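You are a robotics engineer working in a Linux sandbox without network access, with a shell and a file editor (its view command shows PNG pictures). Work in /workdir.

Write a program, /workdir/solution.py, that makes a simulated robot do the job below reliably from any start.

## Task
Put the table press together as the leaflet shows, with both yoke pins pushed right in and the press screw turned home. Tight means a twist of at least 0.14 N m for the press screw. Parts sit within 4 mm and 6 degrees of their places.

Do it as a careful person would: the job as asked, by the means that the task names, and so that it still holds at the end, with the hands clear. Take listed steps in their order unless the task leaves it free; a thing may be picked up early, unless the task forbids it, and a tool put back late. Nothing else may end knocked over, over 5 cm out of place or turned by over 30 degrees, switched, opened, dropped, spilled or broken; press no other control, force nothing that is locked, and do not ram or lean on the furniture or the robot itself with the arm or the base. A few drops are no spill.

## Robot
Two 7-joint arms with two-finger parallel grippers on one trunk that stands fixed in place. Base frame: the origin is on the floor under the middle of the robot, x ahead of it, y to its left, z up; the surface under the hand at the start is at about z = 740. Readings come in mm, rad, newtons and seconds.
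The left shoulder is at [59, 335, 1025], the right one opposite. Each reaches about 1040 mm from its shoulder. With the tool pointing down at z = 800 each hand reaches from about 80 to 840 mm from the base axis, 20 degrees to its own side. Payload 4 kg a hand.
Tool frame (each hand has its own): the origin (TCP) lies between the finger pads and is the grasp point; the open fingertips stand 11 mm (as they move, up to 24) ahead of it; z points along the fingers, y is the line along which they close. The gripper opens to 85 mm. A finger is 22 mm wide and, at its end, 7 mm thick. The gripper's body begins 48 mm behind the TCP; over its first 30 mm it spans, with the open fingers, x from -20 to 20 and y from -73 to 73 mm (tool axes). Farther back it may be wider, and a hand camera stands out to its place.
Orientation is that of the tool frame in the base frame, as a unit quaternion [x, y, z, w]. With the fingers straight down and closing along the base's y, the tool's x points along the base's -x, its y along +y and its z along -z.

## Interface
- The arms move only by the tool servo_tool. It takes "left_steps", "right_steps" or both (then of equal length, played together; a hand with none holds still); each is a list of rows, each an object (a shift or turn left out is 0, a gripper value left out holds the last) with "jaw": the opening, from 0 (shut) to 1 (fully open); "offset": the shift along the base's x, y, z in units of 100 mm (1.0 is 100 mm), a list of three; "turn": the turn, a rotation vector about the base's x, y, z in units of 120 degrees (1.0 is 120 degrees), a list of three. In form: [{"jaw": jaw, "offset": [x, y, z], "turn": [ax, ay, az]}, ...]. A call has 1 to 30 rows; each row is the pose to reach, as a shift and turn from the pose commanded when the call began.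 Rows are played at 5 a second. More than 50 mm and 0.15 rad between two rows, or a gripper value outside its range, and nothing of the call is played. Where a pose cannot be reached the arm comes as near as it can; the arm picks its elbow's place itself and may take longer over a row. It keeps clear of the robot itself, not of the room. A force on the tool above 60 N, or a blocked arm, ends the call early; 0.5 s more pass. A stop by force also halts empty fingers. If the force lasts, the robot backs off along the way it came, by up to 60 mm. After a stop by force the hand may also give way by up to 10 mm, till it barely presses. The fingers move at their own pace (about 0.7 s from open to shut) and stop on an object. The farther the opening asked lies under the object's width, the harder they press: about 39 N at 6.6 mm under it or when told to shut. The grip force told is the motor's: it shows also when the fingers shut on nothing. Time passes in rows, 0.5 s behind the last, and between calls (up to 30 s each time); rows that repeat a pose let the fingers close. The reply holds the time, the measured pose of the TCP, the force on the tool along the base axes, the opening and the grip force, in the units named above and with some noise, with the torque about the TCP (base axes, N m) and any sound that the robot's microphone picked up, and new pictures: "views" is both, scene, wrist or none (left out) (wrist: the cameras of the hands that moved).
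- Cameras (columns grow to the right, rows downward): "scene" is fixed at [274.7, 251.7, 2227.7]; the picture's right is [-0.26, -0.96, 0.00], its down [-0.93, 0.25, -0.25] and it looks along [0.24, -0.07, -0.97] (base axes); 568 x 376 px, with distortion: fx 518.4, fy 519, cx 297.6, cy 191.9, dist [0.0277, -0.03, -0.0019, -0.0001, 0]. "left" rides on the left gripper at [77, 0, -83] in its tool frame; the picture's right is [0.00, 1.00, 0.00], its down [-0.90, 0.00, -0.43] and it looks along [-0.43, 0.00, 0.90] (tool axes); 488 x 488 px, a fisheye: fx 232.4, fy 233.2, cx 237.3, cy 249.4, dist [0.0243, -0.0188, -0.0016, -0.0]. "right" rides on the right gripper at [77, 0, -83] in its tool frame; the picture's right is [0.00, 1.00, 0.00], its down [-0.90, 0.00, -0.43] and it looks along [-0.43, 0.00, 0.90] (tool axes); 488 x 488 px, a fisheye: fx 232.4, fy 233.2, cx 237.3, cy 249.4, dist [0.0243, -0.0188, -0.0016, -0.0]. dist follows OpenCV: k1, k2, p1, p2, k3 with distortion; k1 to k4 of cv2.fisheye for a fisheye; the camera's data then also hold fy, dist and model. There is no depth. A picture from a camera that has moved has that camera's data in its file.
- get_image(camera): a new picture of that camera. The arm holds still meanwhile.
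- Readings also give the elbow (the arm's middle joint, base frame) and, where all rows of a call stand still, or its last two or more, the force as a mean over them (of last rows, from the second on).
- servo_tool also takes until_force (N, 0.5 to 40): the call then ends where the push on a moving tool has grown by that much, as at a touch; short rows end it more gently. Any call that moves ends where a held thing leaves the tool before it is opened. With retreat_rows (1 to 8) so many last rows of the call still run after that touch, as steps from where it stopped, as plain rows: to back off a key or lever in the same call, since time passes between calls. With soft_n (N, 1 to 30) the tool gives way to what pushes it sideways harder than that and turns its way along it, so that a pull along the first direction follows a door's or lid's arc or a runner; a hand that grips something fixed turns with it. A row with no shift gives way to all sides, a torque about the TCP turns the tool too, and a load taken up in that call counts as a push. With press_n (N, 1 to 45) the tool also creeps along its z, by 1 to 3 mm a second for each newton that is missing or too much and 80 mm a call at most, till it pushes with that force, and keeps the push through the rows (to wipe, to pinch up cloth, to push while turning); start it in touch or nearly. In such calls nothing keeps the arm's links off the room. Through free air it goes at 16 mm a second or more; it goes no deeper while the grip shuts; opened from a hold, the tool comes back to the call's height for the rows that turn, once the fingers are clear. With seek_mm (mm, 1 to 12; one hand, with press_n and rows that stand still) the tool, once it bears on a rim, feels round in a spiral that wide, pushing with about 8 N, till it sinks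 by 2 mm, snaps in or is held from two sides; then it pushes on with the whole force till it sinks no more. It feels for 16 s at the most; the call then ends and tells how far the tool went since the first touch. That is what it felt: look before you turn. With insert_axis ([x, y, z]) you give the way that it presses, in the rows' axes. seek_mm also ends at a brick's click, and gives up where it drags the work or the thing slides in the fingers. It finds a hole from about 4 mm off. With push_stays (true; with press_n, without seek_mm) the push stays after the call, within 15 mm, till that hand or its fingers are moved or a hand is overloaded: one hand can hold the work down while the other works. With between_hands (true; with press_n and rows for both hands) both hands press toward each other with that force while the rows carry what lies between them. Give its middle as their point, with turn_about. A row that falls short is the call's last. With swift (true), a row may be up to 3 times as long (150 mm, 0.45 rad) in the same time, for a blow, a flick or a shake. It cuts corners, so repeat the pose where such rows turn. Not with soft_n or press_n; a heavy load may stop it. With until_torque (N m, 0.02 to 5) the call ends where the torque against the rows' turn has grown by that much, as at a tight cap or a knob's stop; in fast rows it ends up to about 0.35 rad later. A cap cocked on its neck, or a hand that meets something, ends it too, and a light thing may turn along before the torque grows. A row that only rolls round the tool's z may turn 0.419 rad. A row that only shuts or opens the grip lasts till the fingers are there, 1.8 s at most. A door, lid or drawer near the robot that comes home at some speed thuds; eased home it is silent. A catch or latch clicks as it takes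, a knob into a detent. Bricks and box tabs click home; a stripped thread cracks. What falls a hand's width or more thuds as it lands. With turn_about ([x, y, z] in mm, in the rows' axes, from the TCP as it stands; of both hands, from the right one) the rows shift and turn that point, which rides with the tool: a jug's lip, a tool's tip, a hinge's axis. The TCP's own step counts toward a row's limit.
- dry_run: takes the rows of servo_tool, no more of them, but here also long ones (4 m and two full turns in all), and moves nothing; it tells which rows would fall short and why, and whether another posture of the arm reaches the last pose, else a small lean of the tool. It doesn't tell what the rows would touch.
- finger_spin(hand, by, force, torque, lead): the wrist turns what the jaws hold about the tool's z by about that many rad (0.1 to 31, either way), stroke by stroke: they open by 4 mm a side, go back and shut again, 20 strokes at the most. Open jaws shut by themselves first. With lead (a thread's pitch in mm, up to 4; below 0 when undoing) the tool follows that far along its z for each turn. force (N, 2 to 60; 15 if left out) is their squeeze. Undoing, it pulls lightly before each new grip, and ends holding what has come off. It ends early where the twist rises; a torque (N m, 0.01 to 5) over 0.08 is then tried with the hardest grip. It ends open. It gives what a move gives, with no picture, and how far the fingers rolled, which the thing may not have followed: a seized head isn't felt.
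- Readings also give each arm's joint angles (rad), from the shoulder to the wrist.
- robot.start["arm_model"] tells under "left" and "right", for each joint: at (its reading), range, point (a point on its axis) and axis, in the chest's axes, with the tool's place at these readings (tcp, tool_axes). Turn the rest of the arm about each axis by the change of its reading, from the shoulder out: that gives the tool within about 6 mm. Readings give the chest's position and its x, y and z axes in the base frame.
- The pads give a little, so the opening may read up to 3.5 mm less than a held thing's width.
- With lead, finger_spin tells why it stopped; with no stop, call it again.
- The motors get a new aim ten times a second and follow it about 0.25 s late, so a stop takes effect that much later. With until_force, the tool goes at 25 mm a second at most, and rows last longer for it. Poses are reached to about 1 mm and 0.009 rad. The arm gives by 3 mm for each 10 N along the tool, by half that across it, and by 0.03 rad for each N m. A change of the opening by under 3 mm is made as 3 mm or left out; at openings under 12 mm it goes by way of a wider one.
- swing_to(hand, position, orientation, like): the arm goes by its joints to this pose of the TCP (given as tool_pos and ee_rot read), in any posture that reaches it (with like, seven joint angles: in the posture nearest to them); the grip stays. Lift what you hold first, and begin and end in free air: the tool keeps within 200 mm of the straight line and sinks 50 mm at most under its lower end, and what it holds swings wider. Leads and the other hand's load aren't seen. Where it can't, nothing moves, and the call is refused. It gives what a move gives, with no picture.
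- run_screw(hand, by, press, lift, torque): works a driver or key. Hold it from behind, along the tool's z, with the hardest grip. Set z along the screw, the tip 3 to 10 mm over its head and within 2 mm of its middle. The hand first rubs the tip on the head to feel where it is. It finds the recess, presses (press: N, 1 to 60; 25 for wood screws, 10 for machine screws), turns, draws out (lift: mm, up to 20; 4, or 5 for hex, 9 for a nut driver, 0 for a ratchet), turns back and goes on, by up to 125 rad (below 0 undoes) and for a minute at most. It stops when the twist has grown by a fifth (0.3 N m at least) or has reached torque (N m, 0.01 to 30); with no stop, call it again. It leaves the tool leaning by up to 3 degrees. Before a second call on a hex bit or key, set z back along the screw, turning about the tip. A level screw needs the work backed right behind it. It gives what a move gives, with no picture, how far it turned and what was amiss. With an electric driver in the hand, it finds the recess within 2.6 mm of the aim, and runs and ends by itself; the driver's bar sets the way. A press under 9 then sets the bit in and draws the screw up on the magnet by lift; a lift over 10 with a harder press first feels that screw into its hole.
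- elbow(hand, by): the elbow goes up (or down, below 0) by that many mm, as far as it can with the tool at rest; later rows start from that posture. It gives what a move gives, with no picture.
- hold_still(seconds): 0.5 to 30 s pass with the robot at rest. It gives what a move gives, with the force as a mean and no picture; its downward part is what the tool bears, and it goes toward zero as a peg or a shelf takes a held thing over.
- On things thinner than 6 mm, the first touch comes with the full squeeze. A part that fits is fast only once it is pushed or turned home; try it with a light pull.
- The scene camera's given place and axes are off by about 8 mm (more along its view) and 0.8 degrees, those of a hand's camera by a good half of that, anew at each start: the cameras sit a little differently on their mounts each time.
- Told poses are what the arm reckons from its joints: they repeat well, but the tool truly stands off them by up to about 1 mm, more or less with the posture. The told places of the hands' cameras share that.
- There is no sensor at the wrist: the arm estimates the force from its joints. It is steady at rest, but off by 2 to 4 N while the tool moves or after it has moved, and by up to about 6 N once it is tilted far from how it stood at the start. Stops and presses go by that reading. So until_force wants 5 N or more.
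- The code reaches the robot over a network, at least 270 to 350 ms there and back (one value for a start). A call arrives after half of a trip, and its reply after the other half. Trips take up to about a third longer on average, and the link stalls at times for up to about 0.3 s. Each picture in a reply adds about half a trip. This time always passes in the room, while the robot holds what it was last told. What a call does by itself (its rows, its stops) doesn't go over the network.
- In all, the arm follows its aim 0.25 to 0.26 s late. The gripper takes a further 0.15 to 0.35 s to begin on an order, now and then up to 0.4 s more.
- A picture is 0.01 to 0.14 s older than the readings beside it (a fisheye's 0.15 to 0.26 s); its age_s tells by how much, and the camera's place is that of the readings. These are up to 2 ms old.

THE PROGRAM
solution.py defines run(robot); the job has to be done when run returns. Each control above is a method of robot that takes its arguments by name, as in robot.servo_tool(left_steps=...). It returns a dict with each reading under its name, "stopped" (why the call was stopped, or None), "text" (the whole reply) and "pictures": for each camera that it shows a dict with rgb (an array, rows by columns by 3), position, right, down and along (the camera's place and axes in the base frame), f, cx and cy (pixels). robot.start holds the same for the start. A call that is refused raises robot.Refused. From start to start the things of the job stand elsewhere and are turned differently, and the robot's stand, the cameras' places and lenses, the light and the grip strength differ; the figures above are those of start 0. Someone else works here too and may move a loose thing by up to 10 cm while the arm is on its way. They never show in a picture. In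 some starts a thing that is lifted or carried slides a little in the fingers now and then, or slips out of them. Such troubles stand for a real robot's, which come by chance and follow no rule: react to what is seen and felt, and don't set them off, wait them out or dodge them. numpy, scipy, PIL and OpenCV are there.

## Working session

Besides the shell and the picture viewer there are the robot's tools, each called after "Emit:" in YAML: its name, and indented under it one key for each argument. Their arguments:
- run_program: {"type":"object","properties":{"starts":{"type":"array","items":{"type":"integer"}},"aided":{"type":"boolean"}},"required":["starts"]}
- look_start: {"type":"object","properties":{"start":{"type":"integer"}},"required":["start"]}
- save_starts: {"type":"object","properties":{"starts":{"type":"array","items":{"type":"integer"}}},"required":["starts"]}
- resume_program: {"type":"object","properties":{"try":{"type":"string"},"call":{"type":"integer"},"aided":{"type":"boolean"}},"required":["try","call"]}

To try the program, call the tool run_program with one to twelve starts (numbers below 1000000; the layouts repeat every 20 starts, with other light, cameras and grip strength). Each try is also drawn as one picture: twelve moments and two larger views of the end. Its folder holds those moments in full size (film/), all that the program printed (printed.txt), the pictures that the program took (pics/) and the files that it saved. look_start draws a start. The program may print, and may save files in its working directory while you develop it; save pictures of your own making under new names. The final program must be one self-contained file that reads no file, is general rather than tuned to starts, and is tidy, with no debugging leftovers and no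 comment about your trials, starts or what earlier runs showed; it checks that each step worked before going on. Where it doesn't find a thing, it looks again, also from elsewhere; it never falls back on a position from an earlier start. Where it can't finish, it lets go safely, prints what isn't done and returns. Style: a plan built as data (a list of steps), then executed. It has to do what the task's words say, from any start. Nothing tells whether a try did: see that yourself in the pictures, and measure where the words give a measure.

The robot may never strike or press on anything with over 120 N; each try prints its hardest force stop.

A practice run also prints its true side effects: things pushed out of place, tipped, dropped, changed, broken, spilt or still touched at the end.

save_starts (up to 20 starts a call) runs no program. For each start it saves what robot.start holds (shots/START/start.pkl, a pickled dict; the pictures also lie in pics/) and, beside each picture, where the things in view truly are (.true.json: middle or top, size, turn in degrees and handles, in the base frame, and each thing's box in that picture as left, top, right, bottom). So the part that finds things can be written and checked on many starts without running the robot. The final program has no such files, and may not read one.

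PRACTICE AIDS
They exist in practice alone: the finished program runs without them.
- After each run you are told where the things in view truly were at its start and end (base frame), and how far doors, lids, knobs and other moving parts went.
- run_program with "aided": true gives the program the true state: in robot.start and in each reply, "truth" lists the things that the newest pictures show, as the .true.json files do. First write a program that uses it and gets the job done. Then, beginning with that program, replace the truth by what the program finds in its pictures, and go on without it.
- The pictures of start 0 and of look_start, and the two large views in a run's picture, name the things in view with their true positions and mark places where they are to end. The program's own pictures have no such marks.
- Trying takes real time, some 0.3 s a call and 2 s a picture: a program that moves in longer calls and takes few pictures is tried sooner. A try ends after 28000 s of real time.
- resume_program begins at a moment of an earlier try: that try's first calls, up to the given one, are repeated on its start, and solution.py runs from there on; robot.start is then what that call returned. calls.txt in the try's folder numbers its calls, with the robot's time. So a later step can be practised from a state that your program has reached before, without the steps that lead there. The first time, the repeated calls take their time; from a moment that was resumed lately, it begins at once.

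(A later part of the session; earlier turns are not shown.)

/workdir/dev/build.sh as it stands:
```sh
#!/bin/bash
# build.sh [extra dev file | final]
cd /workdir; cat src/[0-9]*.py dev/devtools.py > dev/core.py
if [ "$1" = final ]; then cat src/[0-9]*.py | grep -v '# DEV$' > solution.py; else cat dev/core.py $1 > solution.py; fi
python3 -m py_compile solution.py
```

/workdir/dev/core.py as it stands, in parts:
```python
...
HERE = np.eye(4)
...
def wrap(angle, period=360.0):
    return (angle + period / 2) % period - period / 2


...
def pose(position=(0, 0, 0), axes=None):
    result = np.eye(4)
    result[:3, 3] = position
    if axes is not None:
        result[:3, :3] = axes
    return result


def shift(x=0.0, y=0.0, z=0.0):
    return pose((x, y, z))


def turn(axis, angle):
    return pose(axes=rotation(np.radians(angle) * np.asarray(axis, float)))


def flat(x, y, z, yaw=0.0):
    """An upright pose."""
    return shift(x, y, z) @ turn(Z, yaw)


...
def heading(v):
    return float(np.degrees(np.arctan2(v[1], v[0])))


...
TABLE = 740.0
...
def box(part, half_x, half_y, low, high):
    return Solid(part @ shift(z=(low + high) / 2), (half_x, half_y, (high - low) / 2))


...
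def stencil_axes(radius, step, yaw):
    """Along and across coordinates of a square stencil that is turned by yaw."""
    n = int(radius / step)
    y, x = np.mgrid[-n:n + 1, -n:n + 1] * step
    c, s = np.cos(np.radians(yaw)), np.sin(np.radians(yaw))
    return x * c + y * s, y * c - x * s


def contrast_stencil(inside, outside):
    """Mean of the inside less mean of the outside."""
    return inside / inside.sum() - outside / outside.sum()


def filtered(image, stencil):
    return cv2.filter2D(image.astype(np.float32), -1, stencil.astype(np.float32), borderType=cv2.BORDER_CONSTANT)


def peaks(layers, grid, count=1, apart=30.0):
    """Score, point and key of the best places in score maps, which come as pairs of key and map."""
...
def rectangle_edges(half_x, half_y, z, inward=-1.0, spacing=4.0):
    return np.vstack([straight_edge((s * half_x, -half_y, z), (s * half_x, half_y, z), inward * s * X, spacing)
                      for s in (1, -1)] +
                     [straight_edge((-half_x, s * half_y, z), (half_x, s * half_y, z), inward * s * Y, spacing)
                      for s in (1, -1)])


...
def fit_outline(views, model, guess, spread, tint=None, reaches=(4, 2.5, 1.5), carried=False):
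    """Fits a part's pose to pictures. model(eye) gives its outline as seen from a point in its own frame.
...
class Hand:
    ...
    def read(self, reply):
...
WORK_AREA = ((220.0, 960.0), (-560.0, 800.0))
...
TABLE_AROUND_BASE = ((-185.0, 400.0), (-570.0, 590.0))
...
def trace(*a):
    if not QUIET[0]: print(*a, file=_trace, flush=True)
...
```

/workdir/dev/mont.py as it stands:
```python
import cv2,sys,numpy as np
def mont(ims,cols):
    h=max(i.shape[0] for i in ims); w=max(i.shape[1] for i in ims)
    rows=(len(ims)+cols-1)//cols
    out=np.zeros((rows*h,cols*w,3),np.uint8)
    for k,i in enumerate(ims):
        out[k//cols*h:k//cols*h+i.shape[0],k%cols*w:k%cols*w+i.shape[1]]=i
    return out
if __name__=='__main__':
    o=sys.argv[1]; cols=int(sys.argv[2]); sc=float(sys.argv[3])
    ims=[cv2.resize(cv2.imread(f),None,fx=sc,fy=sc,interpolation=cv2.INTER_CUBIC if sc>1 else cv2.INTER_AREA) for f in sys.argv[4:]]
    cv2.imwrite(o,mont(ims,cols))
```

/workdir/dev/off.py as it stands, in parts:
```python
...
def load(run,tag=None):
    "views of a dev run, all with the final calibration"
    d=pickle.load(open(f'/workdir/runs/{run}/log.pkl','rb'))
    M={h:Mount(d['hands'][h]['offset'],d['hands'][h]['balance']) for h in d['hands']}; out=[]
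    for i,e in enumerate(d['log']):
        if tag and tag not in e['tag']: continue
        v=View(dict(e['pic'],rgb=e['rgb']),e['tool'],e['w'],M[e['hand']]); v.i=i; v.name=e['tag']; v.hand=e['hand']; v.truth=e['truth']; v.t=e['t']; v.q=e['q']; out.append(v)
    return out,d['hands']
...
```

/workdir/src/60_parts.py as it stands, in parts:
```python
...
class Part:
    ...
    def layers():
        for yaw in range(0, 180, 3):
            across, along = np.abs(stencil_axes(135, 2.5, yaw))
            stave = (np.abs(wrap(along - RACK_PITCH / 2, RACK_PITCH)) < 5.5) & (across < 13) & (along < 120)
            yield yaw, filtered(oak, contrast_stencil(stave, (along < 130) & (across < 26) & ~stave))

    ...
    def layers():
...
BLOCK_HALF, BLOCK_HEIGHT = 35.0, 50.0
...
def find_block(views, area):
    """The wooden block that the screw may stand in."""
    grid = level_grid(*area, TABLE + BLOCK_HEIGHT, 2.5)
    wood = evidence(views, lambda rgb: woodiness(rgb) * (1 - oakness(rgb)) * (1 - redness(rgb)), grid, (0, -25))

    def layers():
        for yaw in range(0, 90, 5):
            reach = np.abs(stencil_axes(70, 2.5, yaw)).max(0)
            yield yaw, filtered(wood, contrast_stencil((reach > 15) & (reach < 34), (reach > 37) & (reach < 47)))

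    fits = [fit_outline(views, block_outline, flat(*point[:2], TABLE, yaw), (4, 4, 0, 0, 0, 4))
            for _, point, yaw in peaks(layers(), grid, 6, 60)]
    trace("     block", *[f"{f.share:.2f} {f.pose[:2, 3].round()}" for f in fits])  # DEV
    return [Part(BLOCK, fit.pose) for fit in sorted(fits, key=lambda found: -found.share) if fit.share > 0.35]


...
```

```bash
cd /workdir && python3 - <<'E'
import glob,re,json,collections
tr={}
for f in glob.glob('shots/*/**/*.true.json',recursive=True):
    s=int(f.split('/')[1])%20
    d=json.load(open(f))
    for t in (d if isinstance(d,list) else d.get('things',[])):
        if 'block' in t.get('name','') and 'slotted' not in t['name']: tr[s]=(t['name'],t.get('middle'),t.get('size'),t.get('turn',t.get('turned')))
for s in sorted(tr): print(s,tr[s])
by=collections.defaultdict(list)
for f in sorted(glob.glob('runs/0[23]*_*/trace.txt')):
    n=int(f.split('start')[1].split('/')[0]); r=f.split('/')[1][:3]
    if int(r)<25: continue
    L=open(f).read().split('\n')
    fb=[re.findall(r'-?\d+',l)[:2] for l in L if 'found block' in l]
    sc=[l.strip()[6:] for l in L if l.startswith('     block')]
    by[n%20].append((r,n,fb,sc[0] if sc else None))
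for s in sorted(by):
    print('layout',s)
    for x in by[s]: print('   ',x[0],x[1],x[2],(x[3] or '')[:120])
E
```

```text
layout 0
    025 100 [['809', '-120']] 0.53 [ 809. -120.] 0.42 [ 587. -105.] 0.44 [505. -99.] 0.42 [ 701. -308.] 0.27 [ 502. -360.] 0.49 [ 568. -201.]
    027 120 [['807', '-119'], ['817', '-118']] 0.57 [ 807. -119.] 0.40 [ 584. -105.] 0.41 [501. -99.] 0.42 [ 698. -308.] 0.31 [ 498. -368.] 0.40 [ 664. -111.]
    032 140 [['809', '-120'], ['820', '-119']] 0.45 [ 586. -105.] 0.25 [ 504. -103.] 0.52 [ 809. -120.] 0.33 [ 702. -311.] 0.32 [ 506. -366.] 0.49 [ 569. -203.]
layout 1
    025 101 [['567', '-151']] 0.52 [ 567. -151.] 0.24 [ 442. -250.] 0.23 [ 646. -302.] 0.40 [501. -42.] 0.38 [618.   4.] 0.48 [ 427. -135.]
    027 121 [['568', '-150'], ['592', '-154']] 0.55 [ 568. -150.] 0.33 [ 438. -248.] 0.26 [ 646. -298.] 0.48 [615.   9.] 0.50 [538. -24.] 0.35 [ 427. -138.]
    032 141 [['569', '-149'], ['590', '-153']] 0.52 [ 569. -149.] 0.25 [ 442. -249.] 0.29 [ 645. -296.] 0.38 [616.   8.] 0.36 [539. -24.] 0.30 [ 430. -138.]
layout 2
    025 102 [['527', '-251'], ['545', '-250']] 0.47 [ 527. -251.] 0.32 [ 635. -343.] 0.35 [ 429. -373.] 0.33 [ 409. -152.] 0.34 [ 569. -132.] 0.33 [ 577. -348.]
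    027 122 [['544', '-249'], ['544', '-249']] 0.79 [ 544. -249.] 0.25 [ 636. -339.] 0.35 [ 428. -373.] 0.37 [ 408. -150.] 0.33 [ 570. -131.] 0.48 [ 415. -248.]
    032 142 [['522', '-250'], ['536', '-250']] 0.49 [ 522. -250.] 0.30 [ 428. -372.] 0.39 [ 637. -336.] 0.56 [ 403. -248.] 0.36 [ 409. -152.] 0.39 [ 569. -128.]
layout 3
    025 103 [['699', '-151']] 0.61 [ 699. -151.] 0.46 [522.  -7.] 0.46 [ 539. -246.] 0.43 [600. -26.] 0.33 [ 747. -262.] 0.44 [ 545. -125.]
    027 123 [['694', '-148']] 0.69 [ 694. -148.] 0.45 [519.  -5.] 0.44 [600. -24.] 0.37 [ 539. -238.] 0.24 [ 744. -259.] 0.48 [ 544. -123.]
    032 143 [['693', '-151']] 0.66 [ 693. -151.] 0.43 [519.  -7.] 0.42 [644. -32.] 0.45 [ 538. -246.] 0.40 [ 746. -261.] 0.49 [ 543. -126.]
    035 163 [['695', '-148']] 0.68 [ 695. -148.] 0.46 [522.  -5.] 0.42 [600. -23.] 0.43 [ 540. -243.] 0.35 [ 746. -259.] 0.55 [ 545. -122.]
    035 183 [['699', '-150']] 0.59 [ 699. -150.] 0.38 [561. -16.] 0.44 [ 539. -245.] 0.36 [648. -32.] 0.50 [ 545. -124.] 0.28 [ 747. -260.]
layout 4
    025 104 [['594', '-100']] 0.64 [ 594. -100.] 0.31 [ 418. -201.] 0.36 [ 619. -253.] 0.32 [419.  -4.] 0.32 [543.  18.] 0.54 [462. -85.]
    031 124 [['595', '-101']] 0.69 [ 595. -101.] 0.42 [ 420. -202.] 0.47 [ 621. -254.] 0.50 [422.  -6.] 0.42 [505.   9.] 0.41 [854. 252.]
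    032 144 [['577', '-101']] 0.60 [ 577. -101.] 0.32 [ 421. -201.] 0.38 [422.  -4.] 0.34 [ 622. -252.] 0.47 [506.  12.] 0.39 [582.  23.]
    035 164 [['594', '-99']] 0.74 [594. -99.] 0.36 [ 418. -199.] 0.43 [421.  -2.] 0.42 [ 620. -249.] 0.32 [854. 255.] 0.41 [505.  14.]
layout 5
    025 105 [['581', '-253']] 0.53 [ 581. -253.] 0.38 [ 440. -361.] 0.31 [853.  89.] 0.38 [ 456. -143.] 0.31 [ 646. -383.] 0.46 [ 406. -235.]
    031 125 [['581', '-255'], ['599', '-252']] 0.51 [ 581. -255.] 0.28 [ 439. -364.] 0.37 [ 454. -144.] 0.32 [ 644. -382.] 0.25 [ 541. -153.] 0.28 [848.  96.]
    032 145 [['582', '-255'], ['600', '-252']] 0.60 [ 582. -255.] 0.39 [ 440. -361.] 0.37 [ 646. -384.] 0.43 [ 456. -144.] 0.20 [855.  69.] 0.43 [ 543. -151.]
layout 6
    025 106 [['603', '-99']] 0.40 [603. -99.] 0.31 [ 638. -211.] 0.36 [508.   6.] 0.24 [ 437. -279.] 0.45 [592.  12.] 0.35 [462. -98.]
    026 106 [] 
    031 126 [['595', '-100']] 0.67 [ 595. -100.] 0.52 [507.   8.] 0.49 [ 632. -215.] 0.55 [592.  12.] 0.33 [ 429. -273.] 0.56 [461. -89.]
    032 146 [['594', '-101']] 0.61 [ 594. -101.] 0.40 [506.   7.] 0.40 [591.  11.] 0.45 [ 631. -217.] 0.29 [ 429. -272.] 0.46 [460. -90.]
    035 166 [['595', '-99']] 0.69 [595. -99.] 0.43 [ 635. -214.] 0.39 [463.   6.] 0.27 [854. 209.] 0.33 [463. -98.] 0.29 [ 430. -268.]
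layout 7
    025 107 [['695', '-151']] 0.68 [ 695. -151.] 0.50 [593. -53.] 0.59 [512. -51.] 0.38 [ 556. -280.] 0.38 [ 759. -274.] 0.33 [ 534. -154.]
    031 127 [['695', '-149']] 0.71 [ 695. -149.] 0.42 [ 555. -277.] 0.46 [596. -52.] 0.38 [513. -52.] 0.36 [ 760. -278.] 0.35 [ 531. -152.]
    032 147 [['695', '-150']] 0.67 [ 695. -150.] 0.35 [595. -55.] 0.37 [513. -51.] 0.31 [ 556. -283.] 0.29 [ 761. -272.] 0.45 [ 541. -148.]
    035 167 [['694', '-150']] 0.60 [ 694. -150.] 0.28 [594. -54.] 0.31 [ 554. -278.] 0.29 [510. -51.] 0.38 [ 758. -273.] 0.33 [ 532. -152.]
layout 8
    025 108 [['644', '-299']] 0.72 [ 644. -299.] 0.37 [ 513. -392.] 0.55 [ 494. -171.] 0.38 [ 718. -387.] 0.48 [ 579. -175.] 0.48 [ 472. -262.]
    031 128 [['645', '-300']] 0.75 [ 645. -300.] 0.38 [ 514. -394.] 0.38 [ 721. -388.] 0.46 [ 492. -172.] 0.46 [ 580. -176.] 0.52 [ 472. -263.]
    035 168 [['627', '-299']] 0.66 [ 627. -299.] 0.38 [ 514. -392.] 0.41 [ 721. -382.] 0.54 [ 471. -262.] 0.46 [ 494. -172.] 0.49 [ 577. -175.]
layout 9
    025 109 [['526', '-250']] 0.58 [ 526. -250.] 0.31 [ 362. -361.] 0.45 [ 372. -230.] 0.40 [ 390. -125.] 0.38 [ 570. -389.] 0.31 [ 549. -120.]
    031 129 [['526', '-250']] 0.54 [ 526. -250.] 0.37 [ 363. -360.] 0.42 [ 373. -231.] 0.37 [ 393. -125.] 0.29 [ 569. -399.] 0.31 [ 552. -118.]
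layout 10
    025 110 [['546', '-199']] 0.71 [ 546. -199.] 0.29 [ 357. -316.] 0.38 [ 566. -324.] 0.45 [452. -94.] 0.35 [577. -86.] 0.37 [ 352. -169.]
    031 130 [['545', '-198']] 0.64 [ 545. -198.] 0.36 [ 356. -313.] 0.34 [ 565. -325.] 0.44 [ 351. -168.] 0.46 [450. -92.] 0.37 [577. -84.]
layout 11
    025 111 [['593', '-150']] 0.68 [ 593. -150.] 0.45 [ 665. -243.] 0.31 [857. 136.] 0.26 [ 465. -307.] 0.38 [416. -33.] 0.47 [ 470. -118.]
    031 131 [['594', '-149']] 0.58 [ 594. -149.] 0.26 [855. 136.] 0.46 [ 667. -240.] 0.29 [413. -33.] 0.20 [ 463. -304.] 0.36 [499. -28.]
    035 171 [['594', '-150']] 0.71 [ 594. -150.] 0.39 [ 666. -242.] 0.35 [415. -32.] 0.41 [499. -30.] 0.39 [854. 167.] 0.28 [ 464. -306.]
layout 12
    027 112 [['694', '-249']] 0.63 [ 694. -249.] 0.33 [ 509. -130.] 0.29 [ 501. -359.] 0.32 [ 635. -117.] 0.19 [ 701. -406.] 0.43 [ 548. -229.]
    031 132 [['693', '-251']] 0.71 [ 693. -251.] 0.45 [ 508. -132.] 0.43 [ 592. -124.] 0.21 [927.  83.] 0.31 [ 499. -360.] 0.40 [ 548. -231.]
    035 152 [['694', '-251']] 0.72 [ 694. -251.] 0.41 [ 509. -132.] 0.40 [ 592. -124.] 0.33 [ 501. -360.] 0.21 [925.  88.] 0.45 [ 549. -231.]
    035 172 [['694', '-249']] 0.77 [ 694. -249.] 0.43 [ 501. -358.] 0.42 [ 508. -130.] 0.43 [ 636. -117.] 0.47 [ 553. -230.] 0.33 [927.  86.]
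    035 192 [['696', '-249']] 0.67 [ 696. -249.] 0.35 [ 512. -130.] 0.33 [ 500. -359.] 0.37 [ 594. -123.] 0.35 [ 551. -230.] 0.25 [926.  88.]
layout 13
    027 113 [['477', '-149']] 0.65 [ 477. -149.] 0.28 [ 280. -241.] 0.42 [ 490. -246.] 0.17 [744. 212.] 0.37 [305. -14.] 0.42 [471. -18.]
    031 133 [['494', '-151']] 0.74 [ 494. -151.] 0.26 [754. 206.] 0.46 [ 271. -241.] 0.48 [ 490. -247.] 0.48 [ 343. -112.] 0.50 [306. -14.]
layout 14
    027 114 [['695', '-251']] 0.61 [ 695. -251.] 0.40 [ 637. -151.] 0.43 [ 509. -160.] 0.37 [ 716. -382.] 0.30 [ 512. -352.] 0.30 [ 658. -373.]
    031 134 [['696', '-248']] 0.64 [ 696. -248.] 0.36 [ 637. -148.] 0.33 [ 514. -346.] 0.39 [ 509. -157.] 0.19 [ 717. -378.] 0.60 [ 580. -249.]
layout 15
    027 115 [['644', '-198']] 0.70 [ 644. -198.] 0.47 [461. -67.] 0.43 [ 514. -326.] 0.49 [543. -70.] 0.32 [906. 141.] 0.33 [ 722. -338.]
    028 115 [] 
    029 115 [] 
    030 115 [] 
    031 135 [['644', '-199']] 0.65 [ 644. -199.] 0.40 [ 513. -327.] 0.47 [461. -68.] 0.51 [543. -72.] 0.23 [906. 141.] 0.24 [ 722. -341.]
    035 175 [['644', '-201']] 0.70 [ 644. -201.] 0.46 [461. -70.] 0.47 [ 514. -329.] 0.43 [588. -75.] 0.38 [ 721. -342.] 0.44 [ 513. -172.]
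layout 16
    027 116 [['665', '-205']] 0.70 [ 665. -205.] 0.47 [ 624. -330.] 0.32 [ 419. -305.] 0.37 [608. -38.] 0.33 [860. 126.] 0.52 [490. -79.]
    032 136 [['674', '-208']] 0.69 [ 674. -208.] 0.41 [ 419. -306.] 0.40 [491. -81.] 0.38 [607. -40.] 0.37 [ 624. -330.] 0.28 [856. 161.]
    035 176 [['680', '-209']] 0.65 [ 680. -209.] 0.31 [ 622. -329.] 0.28 [ 415. -306.] 0.38 [487. -79.] 0.33 [609. -39.] 0.37 [ 436. -174.]
    036 176 [] 
    037 176 [] 
    038 176 [] 
    039 176 [] 
layout 17
    027 117 [['558', '-270']] 0.56 [ 558. -270.] 0.33 [ 426. -395.] 0.33 [ 633. -370.] 0.31 [ 366. -135.] 0.46 [ 419. -222.] 0.42 [ 448. -143.]
    032 137 [['558', '-272']] 0.69 [ 558. -272.] 0.34 [ 427. -401.] 0.42 [ 633. -373.] 0.42 [ 366. -142.] 0.46 [ 448. -140.] 0.51 [ 421. -225.]
layout 18
    027 118 [['544', '-199']] 0.73 [ 544. -199.] 0.43 [ 345. -334.] 0.58 [ 409. -196.] 0.46 [373. -66.] 0.37 [ 554. -348.] 0.44 [455. -68.]
    032 138 [['525', '-200']] 0.62 [ 525. -200.] 0.52 [ 344. -335.] 0.46 [371. -67.] 0.60 [ 407. -198.] 0.43 [ 553. -341.] 0.47 [453. -69.]
layout 19
    027 119 [['576', '-162']] 0.62 [ 576. -162.] 0.39 [412. -17.] 0.45 [ 597. -269.] 0.25 [ 389. -295.] 0.44 [494. -24.] 0.37 [ 439. -118.]
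    032 139 [['558', '-164']] 0.76 [ 558. -164.] 0.48 [412. -18.] 0.50 [ 443. -121.] 0.38 [ 599. -272.] 0.51 [494. -24.] 0.26 [ 385. -294.]
```

```bash
cd /workdir && cat > dev/t_block.py <<'E'
import cv2,sys,json,numpy as np
sys.path.insert(0,'dev')
from mont import mont
def proj(d,P):
    v=P-np.array(d['position']); c=np.stack([v@d['right'],v@d['down'],v@d['along']],-1)
    rho=np.hypot(c[...,0],c[...,1]); th=np.arctan2(rho,c[...,2]); r=th*(1+d['dist'][0]*th**2+d['dist'][1]*th**4)
    return (d['cx']+d['f']*c[...,0]/rho*r).astype(np.float32),(d['cy']+d['fy']*c[...,1]/rho*r).astype(np.float32)
def ortho(r,n,p,z,R=80,s=2):
    f=f'runs/{r}/pics/{n}'; im=cv2.imread(f+'.png'); d=json.load(open(f+'.json'))
    a=np.arange(-R,R,1/s); X,Y=np.meshgrid(p[0]+a,p[1]-a)
    o=cv2.remap(im,*proj(d,np.stack([X,Y,0*X+z],-1)),cv2.INTER_CUBIC)
    for k in range(0,2*R*s,20*s):
        for j in range(0,2*R*s,20*s): cv2.circle(o,(k,j),1,(255,0,0),-1)
    cv2.putText(o,n,(4,16),0,0.55,(0,255,255),2); return o
ims=[ortho('040_start219',f'{n}_right',(570,-164),790) for n in (510,512,514,516)]
ims+=[ortho('040_start217',f'{n}_right',(558,-272),790) for n in (463,465,467,469)]
cv2.imwrite('v/block.png',mont(ims,4))
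E
python3 dev/t_block.py
```

```text
(no output)
```

View /workdir/v/block.png

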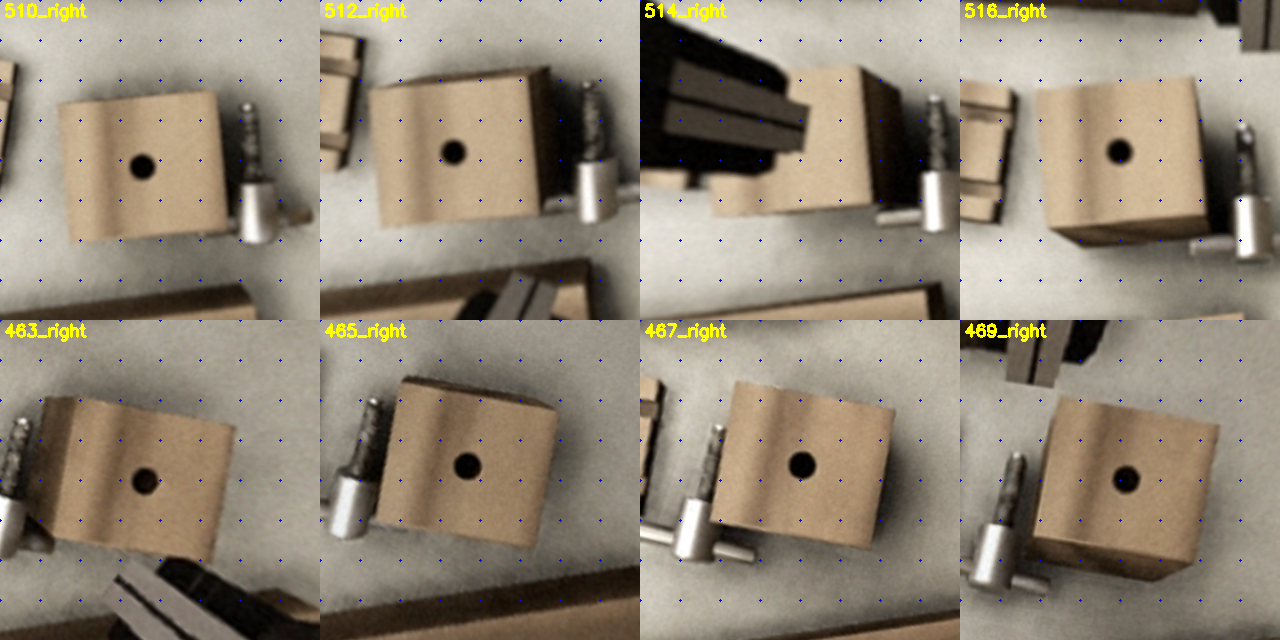

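```bash
cd /workdir && cat dev/off.py; sed -n '/^def fit_outline/,/^# ----/p' src/30_vision.py; grep -n "def rectangle_edges" -A10 src/30_vision.py; grep -n "def box_outline" -A22 src/30_vision.py; grep -n "BLOCK" src/*.py
```

```text
import sys; sys.path.insert(0,'/workdir/dev')
from core import *
import core, pickle, time
from mont import mont
np.set_printoptions(suppress=True,precision=2,linewidth=200)
def save(f,im): cv2.imwrite(f,np.ascontiguousarray(np.clip(im,0,255).astype(np.uint8)[:,:,::-1]))
def oldlog(f,M=None):
    M=M or {'left':Mount(),'right':Mount()}; out=[]
    for e in pickle.load(open(f,'rb')):
        v=View(e['pic'],pose(e['p'],e['R']),e['w'],M[e['hand']]); v.name=e['name']; v.hand=e['hand']; out.append(v)
    return out,M
def draw(view,items,k=3,box=None,g=.8):
    "items: list of (pose, model or outline)"
    im=cv2.resize(255*(view.rgb/255)**g,None,fx=k,fy=k,interpolation=cv2.INTER_CUBIC).clip(0,255).astype(np.uint8); allp=[]
    for i,(p,m) in enumerate(items):
        o=m(apply(inverse(p),view.eye)) if callable(m) else m
        P=apply(p,o[:,:3]); uv=view.project(P); ok=view.shows(P); allp.append(uv)
        for q,s in zip(uv,ok): cv2.circle(im,tuple(int(round(16*((a+.5)*k-.5))) for a in q),20,[(0,255,0),(0,255,255),(255,255,0)][i%3] if s else (255,0,255),-1,cv2.LINE_AA,4)
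    if box:
        c=np.vstack(allp); c=((c.min(0)+c.max(0))/2*k).astype(int); h=box*k//2; im=np.pad(im,((h,h),(h,h),(0,0))); c=np.clip(c,0,488*k-1); im=im[c[1]:c[1]+2*h,c[0]:c[0]+2*h]
    return im
def load(run,tag=None):
    "views of a dev run, all with the final calibration"
    d=pickle.load(open(f'/workdir/runs/{run}/log.pkl','rb'))
    M={h:Mount(d['hands'][h]['offset'],d['hands'][h]['balance']) for h in d['hands']}; out=[]
    for i,e in enumerate(d['log']):
        if tag and tag not in e['tag']: continue
        v=View(dict(e['pic'],rgb=e['rgb']),e['tool'],e['w'],M[e['hand']]); v.i=i; v.name=e['tag']; v.hand=e['hand']; v.truth=e['truth']; v.t=e['t']; v.q=e['q']; out.append(v)
    return out,d['hands']
def sheet(vs,f,cols=5,k=.7):
    save(f,mont([cv2.resize(v.rgb,None,fx=k,fy=k,interpolation=cv2.INTER_AREA if k<1 else cv2.INTER_CUBIC).clip(0,255).astype(np.uint8) for v in vs],cols))
import glob, json
SURVEYS={int(d.split('start')[1])%20:d.split('/')[-1] for d in sorted(glob.glob('/workdir/runs/00[789]_*')) if 'start33' not in d}
def truth(layout,name):
    d=json.load(open(f'/workdir/shots/{layout%20}/pics/000_scene.true.json'))
    return [t for t in d['things'] if t['name']==name]
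def fit_outline(views, model, guess, spread, tint=None, reaches=(4, 2.5, 1.5), carried=False):
    """Fits a part's pose to pictures. model(eye) gives its outline as seen from a point in its own frame.

    spread tells how far the guess may be off along and about the part's axes.
    A carried part's pose is given and returned in the frame of the tool that took the pictures.
    """
    step = np.zeros(6)
    holders = [view.tool if carried else np.eye(4) for view in views]
    cameras = [inverse(view.camera()) @ holder for view, holder in zip(views, holders)]
    for reach in reaches:
        parts = [holder @ nudged(guess, step) for holder in holders]
        marks = [find_edges(view, part, model(apply(inverse(part), view.eye)), reach, tint)
                 for view, part in zip(views, parts)]

        def misses(trial):
            part = nudged(guess, trial)
            return np.concatenate([m.misses(v, c @ part) for m, v, c in zip(marks, views, cameras)])

        step = robust_solve(misses, spread, step, reach / 3.5)
    hits, expected = np.abs(misses(step)) < 0.8, max(1, sum(m.expected for m in marks))
    crispness = np.concatenate([m.crispness for m in marks])
    return Fit(nudged(guess, step), hits.sum() / expected, int(hits.sum()), hits @ crispness / expected)
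242:def rectangle_edges(half_x, half_y, z, inward=-1.0, spacing=4.0):
243-    return np.vstack([straight_edge((s * half_x, -half_y, z), (s * half_x, half_y, z), inward * s * X, spacing)
244-                      for s in (1, -1)] +
245-                     [straight_edge((-half_x, s * half_y, z), (half_x, s * half_y, z), inward * s * Y, spacing)
246-                      for s in (1, -1)])
247-
248-
249-def moved(p, outline):
250-    return np.hstack([apply(p, outline[:, :3]), outline[:, 3:6] @ p[:3, :3].T, outline[:, 6:] @ p[:3, :3].T])
251-
252-
253:def box_outline(eye, low, high, spacing=(4.0, 4.0, 4.0), rounding=0.0):
254-    """The edges of a box that stand against the background."""
255-    corners, edges = np.array([low, high], float), []
256-    facing = [[eye[k] < low[k], eye[k] > high[k]] for k in range(3)]
257-    for along in range(3):
258-        j, k = (along + 1) % 3, (along + 2) % 3
259-        for side_j, side_k in itertools.product((0, 1), repeat=2):
260-            if facing[j][side_j] != facing[k][side_k]:
261-                a, inward, direction = np.zeros(3), np.zeros(3), np.eye(3)[along]
262-                a[j], a[k] = corners[side_j, j], corners[side_k, k]
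263-                inward[j], inward[k] = 1 - 2 * side_j, 1 - 2 * side_k
264-                normal = unit(np.cross(direction, eye - a))
265-                normal *= np.sign(normal @ inward)
266-                a += rounding * (inward - normal)
267-                edges.append(straight_edge(a + low[along] * direction, a + high[along] * direction, normal,
268-                                           spacing[along], 2.0 + rounding / 2))
269-    return np.vstack(edges)
270-
271-
272-def cylinder_outline(eye, radius, low, high, ends=(True, True), spacing=3.0):
273-    """The edges of a cylinder about the z axis that stand against the background."""
274-    toward = heading(eye)
275-    half = np.degrees(np.arccos(min(1.0, radius / max(length(eye[:2]), 1e-6))))
src/60_parts.py:344:BLOCK_HALF, BLOCK_HEIGHT = 35.0, 50.0
src/60_parts.py:427:    return rectangle_edges(BLOCK_HALF, BLOCK_HALF, BLOCK_HEIGHT)
src/60_parts.py:432:    grid = level_grid(*area, TABLE + BLOCK_HEIGHT, 2.5)
src/60_parts.py:443:    return [Part(BLOCK, fit.pose) for fit in sorted(fits, key=lambda found: -found.share) if fit.share > 0.35]
src/60_parts.py:446:BLOCK = Kind("block", block_outline, None, [box(HERE, BLOCK_HALF, BLOCK_HALF, 0, BLOCK_HEIGHT)], find_block)
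src/70_bench.py:5:COUNTS = {STAVE: 12, YOKE: 1, HOOP: 1, PLATE: 1, PIN: 2, BLOCK: 1, SCREW: 1}
src/70_bench.py:87:        others = [other for other in self.loose + self.fitted if {part.kind, other.kind} != {SCREW, BLOCK}]
src/85_screw.py:16:    bench.look_around(screw.middle, [BLOCK, SCREW] if bench.missing(BLOCK) or screw.pose[2, 2] > 0.9 else [SCREW])
```

```bash
cd /workdir && dev/build.sh && cat > dev/t_block2.py <<'E'
from off import *
import re
def one(run):
    vs,h=load(run,'around screw'); vs=vs[:4]
    L=open(f'/workdir/runs/{run}/trace.txt').read().split('\n')
    fb=[list(map(float,re.findall(r'-?\d+',l)[:2])) for l in L if 'found block' in l]
    if len(vs)<3 or not fb: return
    best=None
    for yaw in range(0,180,15):
        for dx in (-8,0,8):
            f=fit_outline(vs[:4],lambda e:rectangle_edges(40,35,50),flat(fb[0][0]+dx,fb[0][1],TABLE,yaw),(6,6,0,0,0,8),reaches=(7,4,2.5))
            if best is None or f.share>best.share: best=f
    res=[]
    p=best.pose
    for hx,hy,z in itertools.product((38,39,40,41,42),(33,34,35,36),(48,50,52)):
        f=fit_outline(vs,lambda e:rectangle_edges(hx,hy,z),p,(3,3,0,0,0,3),reaches=(2.5,1.5)); res.append((f.share,hx,hy,z))
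    res.sort(reverse=True)
    print(run,fb,p[:2,3].round(1),round(heading(p[:3,0]),1),round(best.share,2),[(round(float(r[0]),2),*r[1:]) for r in res[:3]],flush=True)
for run in sys.argv[1:]: one(run)
E
cd dev; export OMP_NUM_THREADS=1; (python3 t_block2.py 032_start139 027_start119 027_start117 035_start163 035_start168 032_start141 > /tmp/b1.txt 2>&1 &  python3 t_block2.py 035_start152 035_start164 035_start166 032_start142 032_start145 027_start116 > /tmp/b2.txt 2>&1; wait); cat /tmp/b1.txt /tmp/b2.txt
```

```text
032_start139 [[558.0, -164.0]] [ 563.4 -164. ] 5.4 0.8 [(0.87, 40, 35, 50), (0.82, 40, 34, 50), (0.81, 40, 35, 48)]
027_start119 [[576.0, -162.0]] [ 562.8 -163.2] 5.5 0.81 [(0.85, 40, 35, 48), (0.82, 40, 34, 50), (0.8, 40, 35, 50)]
027_start117 [[558.0, -270.0]] [ 554.2 -269.1] 169.9 0.8 [(0.78, 40, 35, 50), (0.74, 38, 35, 48), (0.74, 40, 34, 50)]
035_start163 [[695.0, -148.0]] [ 690.7 -148.9] 0.1 0.86 [(0.9, 40, 34, 50), (0.87, 40, 35, 50), (0.82, 40, 35, 48)]
035_start168 [[627.0, -299.0]] [ 639.9 -299.4] 179.8 0.94 [(0.97, 40, 35, 48), (0.92, 40, 35, 50), (0.91, 38, 35, 48)]
032_start141 [[569.0, -149.0], [590.0, -153.0]] [ 584.6 -152.3] 170.9 0.79 [(0.82, 40, 35, 50), (0.75, 40, 35, 48), (0.75, 38, 35, 50)]
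035_start152 [[694.0, -251.0]] [ 689.9 -250.9] 179.7 0.95 [(0.97, 40, 35, 50), (0.89, 40, 34, 50), (0.8, 40, 35, 48)]
035_start164 [[594.0, -99.0]] [589.4 -98.7] 0.2 0.9 [(0.91, 40, 35, 50), (0.85, 40, 34, 50), (0.84, 40, 35, 48)]
035_start166 [[595.0, -99.0]] [591.2 -98.2] 0.2 0.82 [(0.96, 40, 35, 50), (0.89, 40, 34, 50), (0.87, 42, 35, 50)]
032_start142 [[522.0, -250.0], [536.0, -250.0]] [ 538.4 -250. ] 0.0 0.88 [(0.95, 40, 35, 48), (0.9, 40, 34, 50), (0.87, 42, 35, 48)]
032_start145 [[582.0, -255.0], [600.0, -252.0]] [ 595.1 -252.6] 8.2 0.83 [(0.83, 40, 35, 50), (0.78, 40, 34, 52), (0.75, 40, 35, 52)]
027_start116 [[665.0, -205.0]] [ 670.5 -206.5] 167.1 0.86 [(0.9, 40, 35, 50), (0.84, 40, 34, 50), (0.82, 38, 35, 50)]
```

```bash
cd /workdir && python3 - <<'E'
p='src/60_parts.py'; s=open(p).read()
s=s.replace("BLOCK_HALF, BLOCK_HEIGHT = 35.0, 50.0","BLOCK_HALF, BLOCK_HEIGHT = (40.0, 35.0), 50.0")
s=s.replace("rectangle_edges(BLOCK_HALF, BLOCK_HALF, BLOCK_HEIGHT)","rectangle_edges(*BLOCK_HALF, BLOCK_HEIGHT)")
s=s.replace("box(HERE, BLOCK_HALF, BLOCK_HALF, 0, BLOCK_HEIGHT)","box(HERE, *BLOCK_HALF, 0, BLOCK_HEIGHT)")
old=s[s.index("        for yaw in range(0, 90, 5):\n            reach = np.abs(stencil_axes(70"):s.index('    trace("     block"')]
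new='''        for yaw in range(0, 180, 5):
            along, across = np.abs(stencil_axes(75, 2.5, yaw))
            beyond = np.maximum(along - BLOCK_HALF[0], across - BLOCK_HALF[1])
            yield yaw, filtered(wood, contrast_stencil((beyond > -20) & (beyond < -1), (beyond > 2) & (beyond < 12)))

    def best_fit(point, yaw):
        guesses = [flat(*point[:2], TABLE, yaw + quarter) @ shift(x=along) for quarter in (0, 90) for along in (0, -6, 6)]
        return max((fit_outline(views, block_outline, guess, (4, 4, 0, 0, 0, 4)) for guess in guesses), key=lambda fit: fit.share)

    fits = [best_fit(point, yaw) for _, point, yaw in peaks(layers(), grid, 6, 60)]
'''
s=s.replace(old,new)
open(p,'w').write(s)
E
dev/build.sh; cat > dev/t_block3.py <<'E'
from off import *
import re
def one(run):
    vs,h=load(run)
    if not vs or vs[0].name!='start': return
    base=h['right']['base']
    first=next(i for i,v in enumerate(vs) if v.name!='start')
    tour=[v for v in vs[:first] if v.hand=='right'][-4:]
    x,y=base[:2,3]
    table=np.array(TABLE_AROUND_BASE)+base[:2,3:]
    area=np.clip((WORK_AREA[0],sorted((y+70,y-900))),table[:,:1],table[:,1:])
    got=[]
    core.trace=lambda *a: got.append(a[1:])
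    t=time.time(); parts=find_block(tour,area); t=time.time()-t
    sh=sorted((float(g.split()[0]) for g in got[0]),reverse=True)
    close=[v for v in vs if v.name=='around screw'][:4]
    p=parts[0].pose; s=''
    if len(close)>=3:
        f=max((fit_outline(close,block_outline,p@turn(Z,q)@shift(x=d),(6,6,0,0,0,8),reaches=(7,4,2.5,1.5)) for d in (0,-8,8) for q in (0,90)),key=lambda f:f.share)
        s=f'close {f.share:.2f} off {(f.pose[:2,3]-p[:2,3]).round(1)} {wrap(heading(f.pose[:3,0])-heading(p[:3,0]),180):.1f}'
    print(run,p[:2,3].round(),round(heading(p[:3,0])),sh[:3],s,f'{t:.1f}s',flush=True)
for run in sys.argv[1:]: one(run)
E
cd dev; export OMP_NUM_THREADS=1; A=$(ls ../runs | grep -E "^0(27|35)_"); B=$(ls ../runs | grep -E "^0(31|32)_"); (timeout 560 python3 t_block3.py $A > /tmp/b1.txt 2>&1 &  timeout 560 python3 t_block3.py $B > /tmp/b2.txt 2>&1; wait); cat /tmp/b1.txt /tmp/b2.txt
```

```text
027_start112 [ 689. -249.] 0 [0.83, 0.42, 0.38] close 0.86 off [ 0.4 -0.1] 0.3 1.5s
027_start113 [ 490. -149.] 0 [0.93, 0.5, 0.43] close 0.98 off [ 0.4 -0.4] 0.0 1.3s
027_start114 [ 691. -251.] 0 [0.8, 0.5, 0.44] close 0.84 off [-0.3  0.1] 0.2 1.4s
027_start115 [ 640. -198.] 0 [0.86, 0.52, 0.49] close 0.91 off [ 0.3 -0.4] 0.0 1.4s
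027_start116 [ 670. -206.] 167 [0.8, 0.51, 0.5] close 0.90 off [ 0.7 -0.4] 0.1 1.3s
027_start117 [ 554. -269.] 170 [0.77, 0.47, 0.42] close 0.78 off [ 0.7 -0.3] -0.1 1.5s
027_start118 [ 540. -199.] 180 [0.9, 0.56, 0.53] close 0.97 off [0.2 0.3] -0.1 1.4s
027_start119 [ 562. -163.] 6 [0.85, 0.48, 0.44] close 0.80 off [ 0.3 -0.1] -0.0 1.4s
027_start120 [ 822. -117.] 6 [0.91, 0.49, 0.48] close 0.75 off [ 0.2 -0.3] 0.3 1.4s
027_start121 [ 583. -153.] 171 [0.9, 0.49, 0.49] close 0.82 off [0.5 0.2] 0.1 1.5s
027_start122 [ 539. -249.] 180 [0.91, 0.58, 0.48] close 0.88 off [0.4 0.4] 0.2 1.4s
027_start123 [ 689. -148.] 0 [0.85, 0.48, 0.47] close 0.76 off [-0.7  0.3] -0.3 1.4s
035_start152 [ 690. -251.] 0 [0.86, 0.49, 0.47] close 0.97 off [0.1 0. ] -0.1 1.4s
035_start163 [ 690. -148.] 0 [0.86, 0.55, 0.49] close 0.87 off [ 0.3 -0.7] -0.0 1.4s
035_start164 [589. -99.] 0 [0.89, 0.47, 0.44] close 0.91 off [ 0.1 -0.1] -0.1 1.4s
035_start166 [591. -99.] 0 [0.87, 0.54, 0.49] close 0.96 off [0.6 0.5] -0.1 1.6s
035_start167 [ 689. -150.] 0 [0.81, 0.53, 0.46] close 0.93 off [ 0.  -0.6] -0.4 1.4s
035_start168 [ 640. -299.] 180 [0.95, 0.58, 0.5] close 0.92 off [0.1 0.1] 0.1 1.4s
035_start171 [ 589. -150.] 0 [0.9, 0.53, 0.53] close 0.98 off [0.3 0.6] -0.3 1.4s
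035_start172 [ 689. -249.] 0 [0.91, 0.51, 0.49] close 0.90 off [ 0.2 -0.4] 0.2 1.4s
035_start175 [ 639. -201.] 0 [0.85, 0.51, 0.49] close 0.88 off [ 0.5 -0.3] -0.1 1.5s
035_start176 [ 667. -206.] 167 [0.79, 0.45, 0.35]  1.4s
035_start183 [ 690. -150.] 0 [0.89, 0.49, 0.47] close 0.85 off [ 0.2 -0.6] -0.2 1.4s
035_start192 [ 692. -249.] 0 [0.85, 0.46, 0.42] close 0.92 off [ 0.5 -1.1] -0.6 1.4s
031_start124 [ 590. -101.] 180 [0.85, 0.58, 0.5] close 0.86 off [ 0.3 -0.3] 0.2 1.4s
031_start125 [ 594. -253.] 8 [0.78, 0.44, 0.41] close 0.80 off [0.8 0.1] -0.1 1.3s
031_start126 [ 590. -100.] 0 [0.86, 0.56, 0.54] close 0.96 off [-0.  -0.8] -0.5 1.5s
031_start127 [ 691. -150.] 180 [0.83, 0.55, 0.51] close 0.80 off [ 0.2 -0.2] -0.2 1.4s
031_start128 [ 640. -300.] 0 [0.92, 0.55, 0.51] close 0.95 off [0.5 0.1] 0.0 1.5s
031_start129 [ 539. -250.] 0 [0.84, 0.52, 0.48] close 0.95 off [ 0.5 -0.7] 0.3 1.5s
031_start130 [ 540. -198.] 180 [0.84, 0.51, 0.48] close 0.97 off [ 0.3 -0.4] -0.1 1.5s
031_start131 [ 588. -149.] 180 [0.89, 0.45, 0.45] close 0.98 off [ 0.9 -0.7] 0.1 1.5s
031_start132 [ 689. -251.] 0 [0.85, 0.48, 0.48] close 0.86 off [-0.4 -0.2] -0.1 1.4s
031_start133 [ 489. -151.] 180 [0.91, 0.53, 0.51] close 0.91 off [0.1 0.3] 0.1 1.3s
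031_start134 [ 691. -248.] 1 [0.82, 0.63, 0.41] close 0.82 off [ 0.4 -0.7] -0.6 1.4s
031_start135 [ 639. -199.] 0 [0.83, 0.52, 0.48] close 0.90 off [-0.  -0.1] -0.4 1.4s
032_start136 [ 670. -207.] 167 [0.83, 0.51, 0.49] close 0.90 off [0.4 0.1] 0.1 1.5s
032_start137 [ 554. -271.] 170 [0.86, 0.55, 0.54] close 0.42 off [-8.1 -0.7] 1.1 1.5s
032_start138 [ 538. -200.] 0 [0.87, 0.59, 0.55] close 0.95 off [0.4 0.1] -0.1 1.5s
032_start139 [ 563. -164.] 5 [0.96, 0.57, 0.49] close 0.87 off [ 0.5 -0.6] -0.1 1.4s
032_start140 [ 818. -119.] -175 [0.61, 0.53, 0.5] close 0.80 off [7.4 0.4] 0.5 1.4s
032_start141 [ 584. -152.] 171 [0.83, 0.43, 0.36] close 0.83 off [ 0.6 -0.3] 0.2 1.5s
032_start142 [ 538. -250.] 180 [0.9, 0.56, 0.48] close 0.86 off [-0.  -0.2] 0.1 1.4s
032_start143 [ 688. -151.] 0 [0.84, 0.53, 0.49] close 0.87 off [0.2 0.2] 0.3 1.5s
032_start144 [ 590. -101.] 0 [0.89, 0.51, 0.47] close 0.94 off [ 0.2 -0.1] 0.3 1.7s
032_start145 [ 595. -253.] 8 [0.9, 0.5, 0.41] close 0.83 off [0.5 0.4] 0.0 1.3s
032_start146 [ 589. -101.] 0 [0.84, 0.48, 0.46] close 0.90 off [0.3 0. ] -0.4 1.4s
032_start147 [ 691. -150.] 0 [0.82, 0.49, 0.46] close 0.91 off [-0.7 -0.1] -0.2 1.5s
```

```bash
cd /workdir && ls src dev bak | head -120 && wc -l src/* && grep -n "felt_for\|give_up_on" src/*.py
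```

```text
bak:
solution_033.py
solution_035dev.py
solution_040.py
src_023
src_025
src_027
src_031
src_033
src_035
src_040
src_ctx10
src_ctx4
src_ctx5
src_ctx6

dev:
build.sh
core.py
devtools.py
ed.py
embed.py
explib.py
fit0.py
fit1.py
geo.py
inject.py
kin.py
ld.py
m_hoop.py
m_pin.py
m_screw.py
m_self.py
m_stave.py
m_survey.py
m_yoke.py
mont.py
mount17.pkl
mount2.pkl
off.py
pinstat.py
stavestat.py
sumr.py
t_block.py
t_block2.py
t_block3.py
t_core.py
t_drag.py
t_drop.py
t_held.py
t_nut.py
t_plan.py
t_rack.py
t_reg.py
t_screwfit.py
t_screwset.py
t_state.py
t_stray.py
topdown.py
x_pin.py

src:
10_geometry.py
20_chain.py
25_solids.py
30_vision.py
40_hand.py
50_base.py
60_parts.py
65_stray.py
70_bench.py
75_jobs.py
80_fit.py
85_screw.py
90_plan.py
   119 src/10_geometry.py
    74 src/20_chain.py
    97 src/25_solids.py
   383 src/30_vision.py
   253 src/40_hand.py
    90 src/50_base.py
   450 src/60_parts.py
    95 src/65_stray.py
   216 src/70_bench.py
   236 src/75_jobs.py
   264 src/80_fit.py
    91 src/85_screw.py
    87 src/90_plan.py
  2455 total
src/80_fit.py:21:def give_up_on(bench, part, reason, felt_for=True):
src/80_fit.py:24:    bench.phantoms += [part] if felt_for else []
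src/80_fit.py:33:        give_up_on(bench, part, f"no hand can get at the {part.kind.name}")
src/80_fit.py:45:        give_up_on(bench, part, f"the {part.kind.name} is not felt where it was seen")
src/80_fit.py:62:        give_up_on(bench, part, f"the {kind.name} is not where it was", felt_for=False)
src/80_fit.py:73:        give_up_on(bench, part, f"the fingers missed the {kind.name}: they stood {width} mm apart")
```

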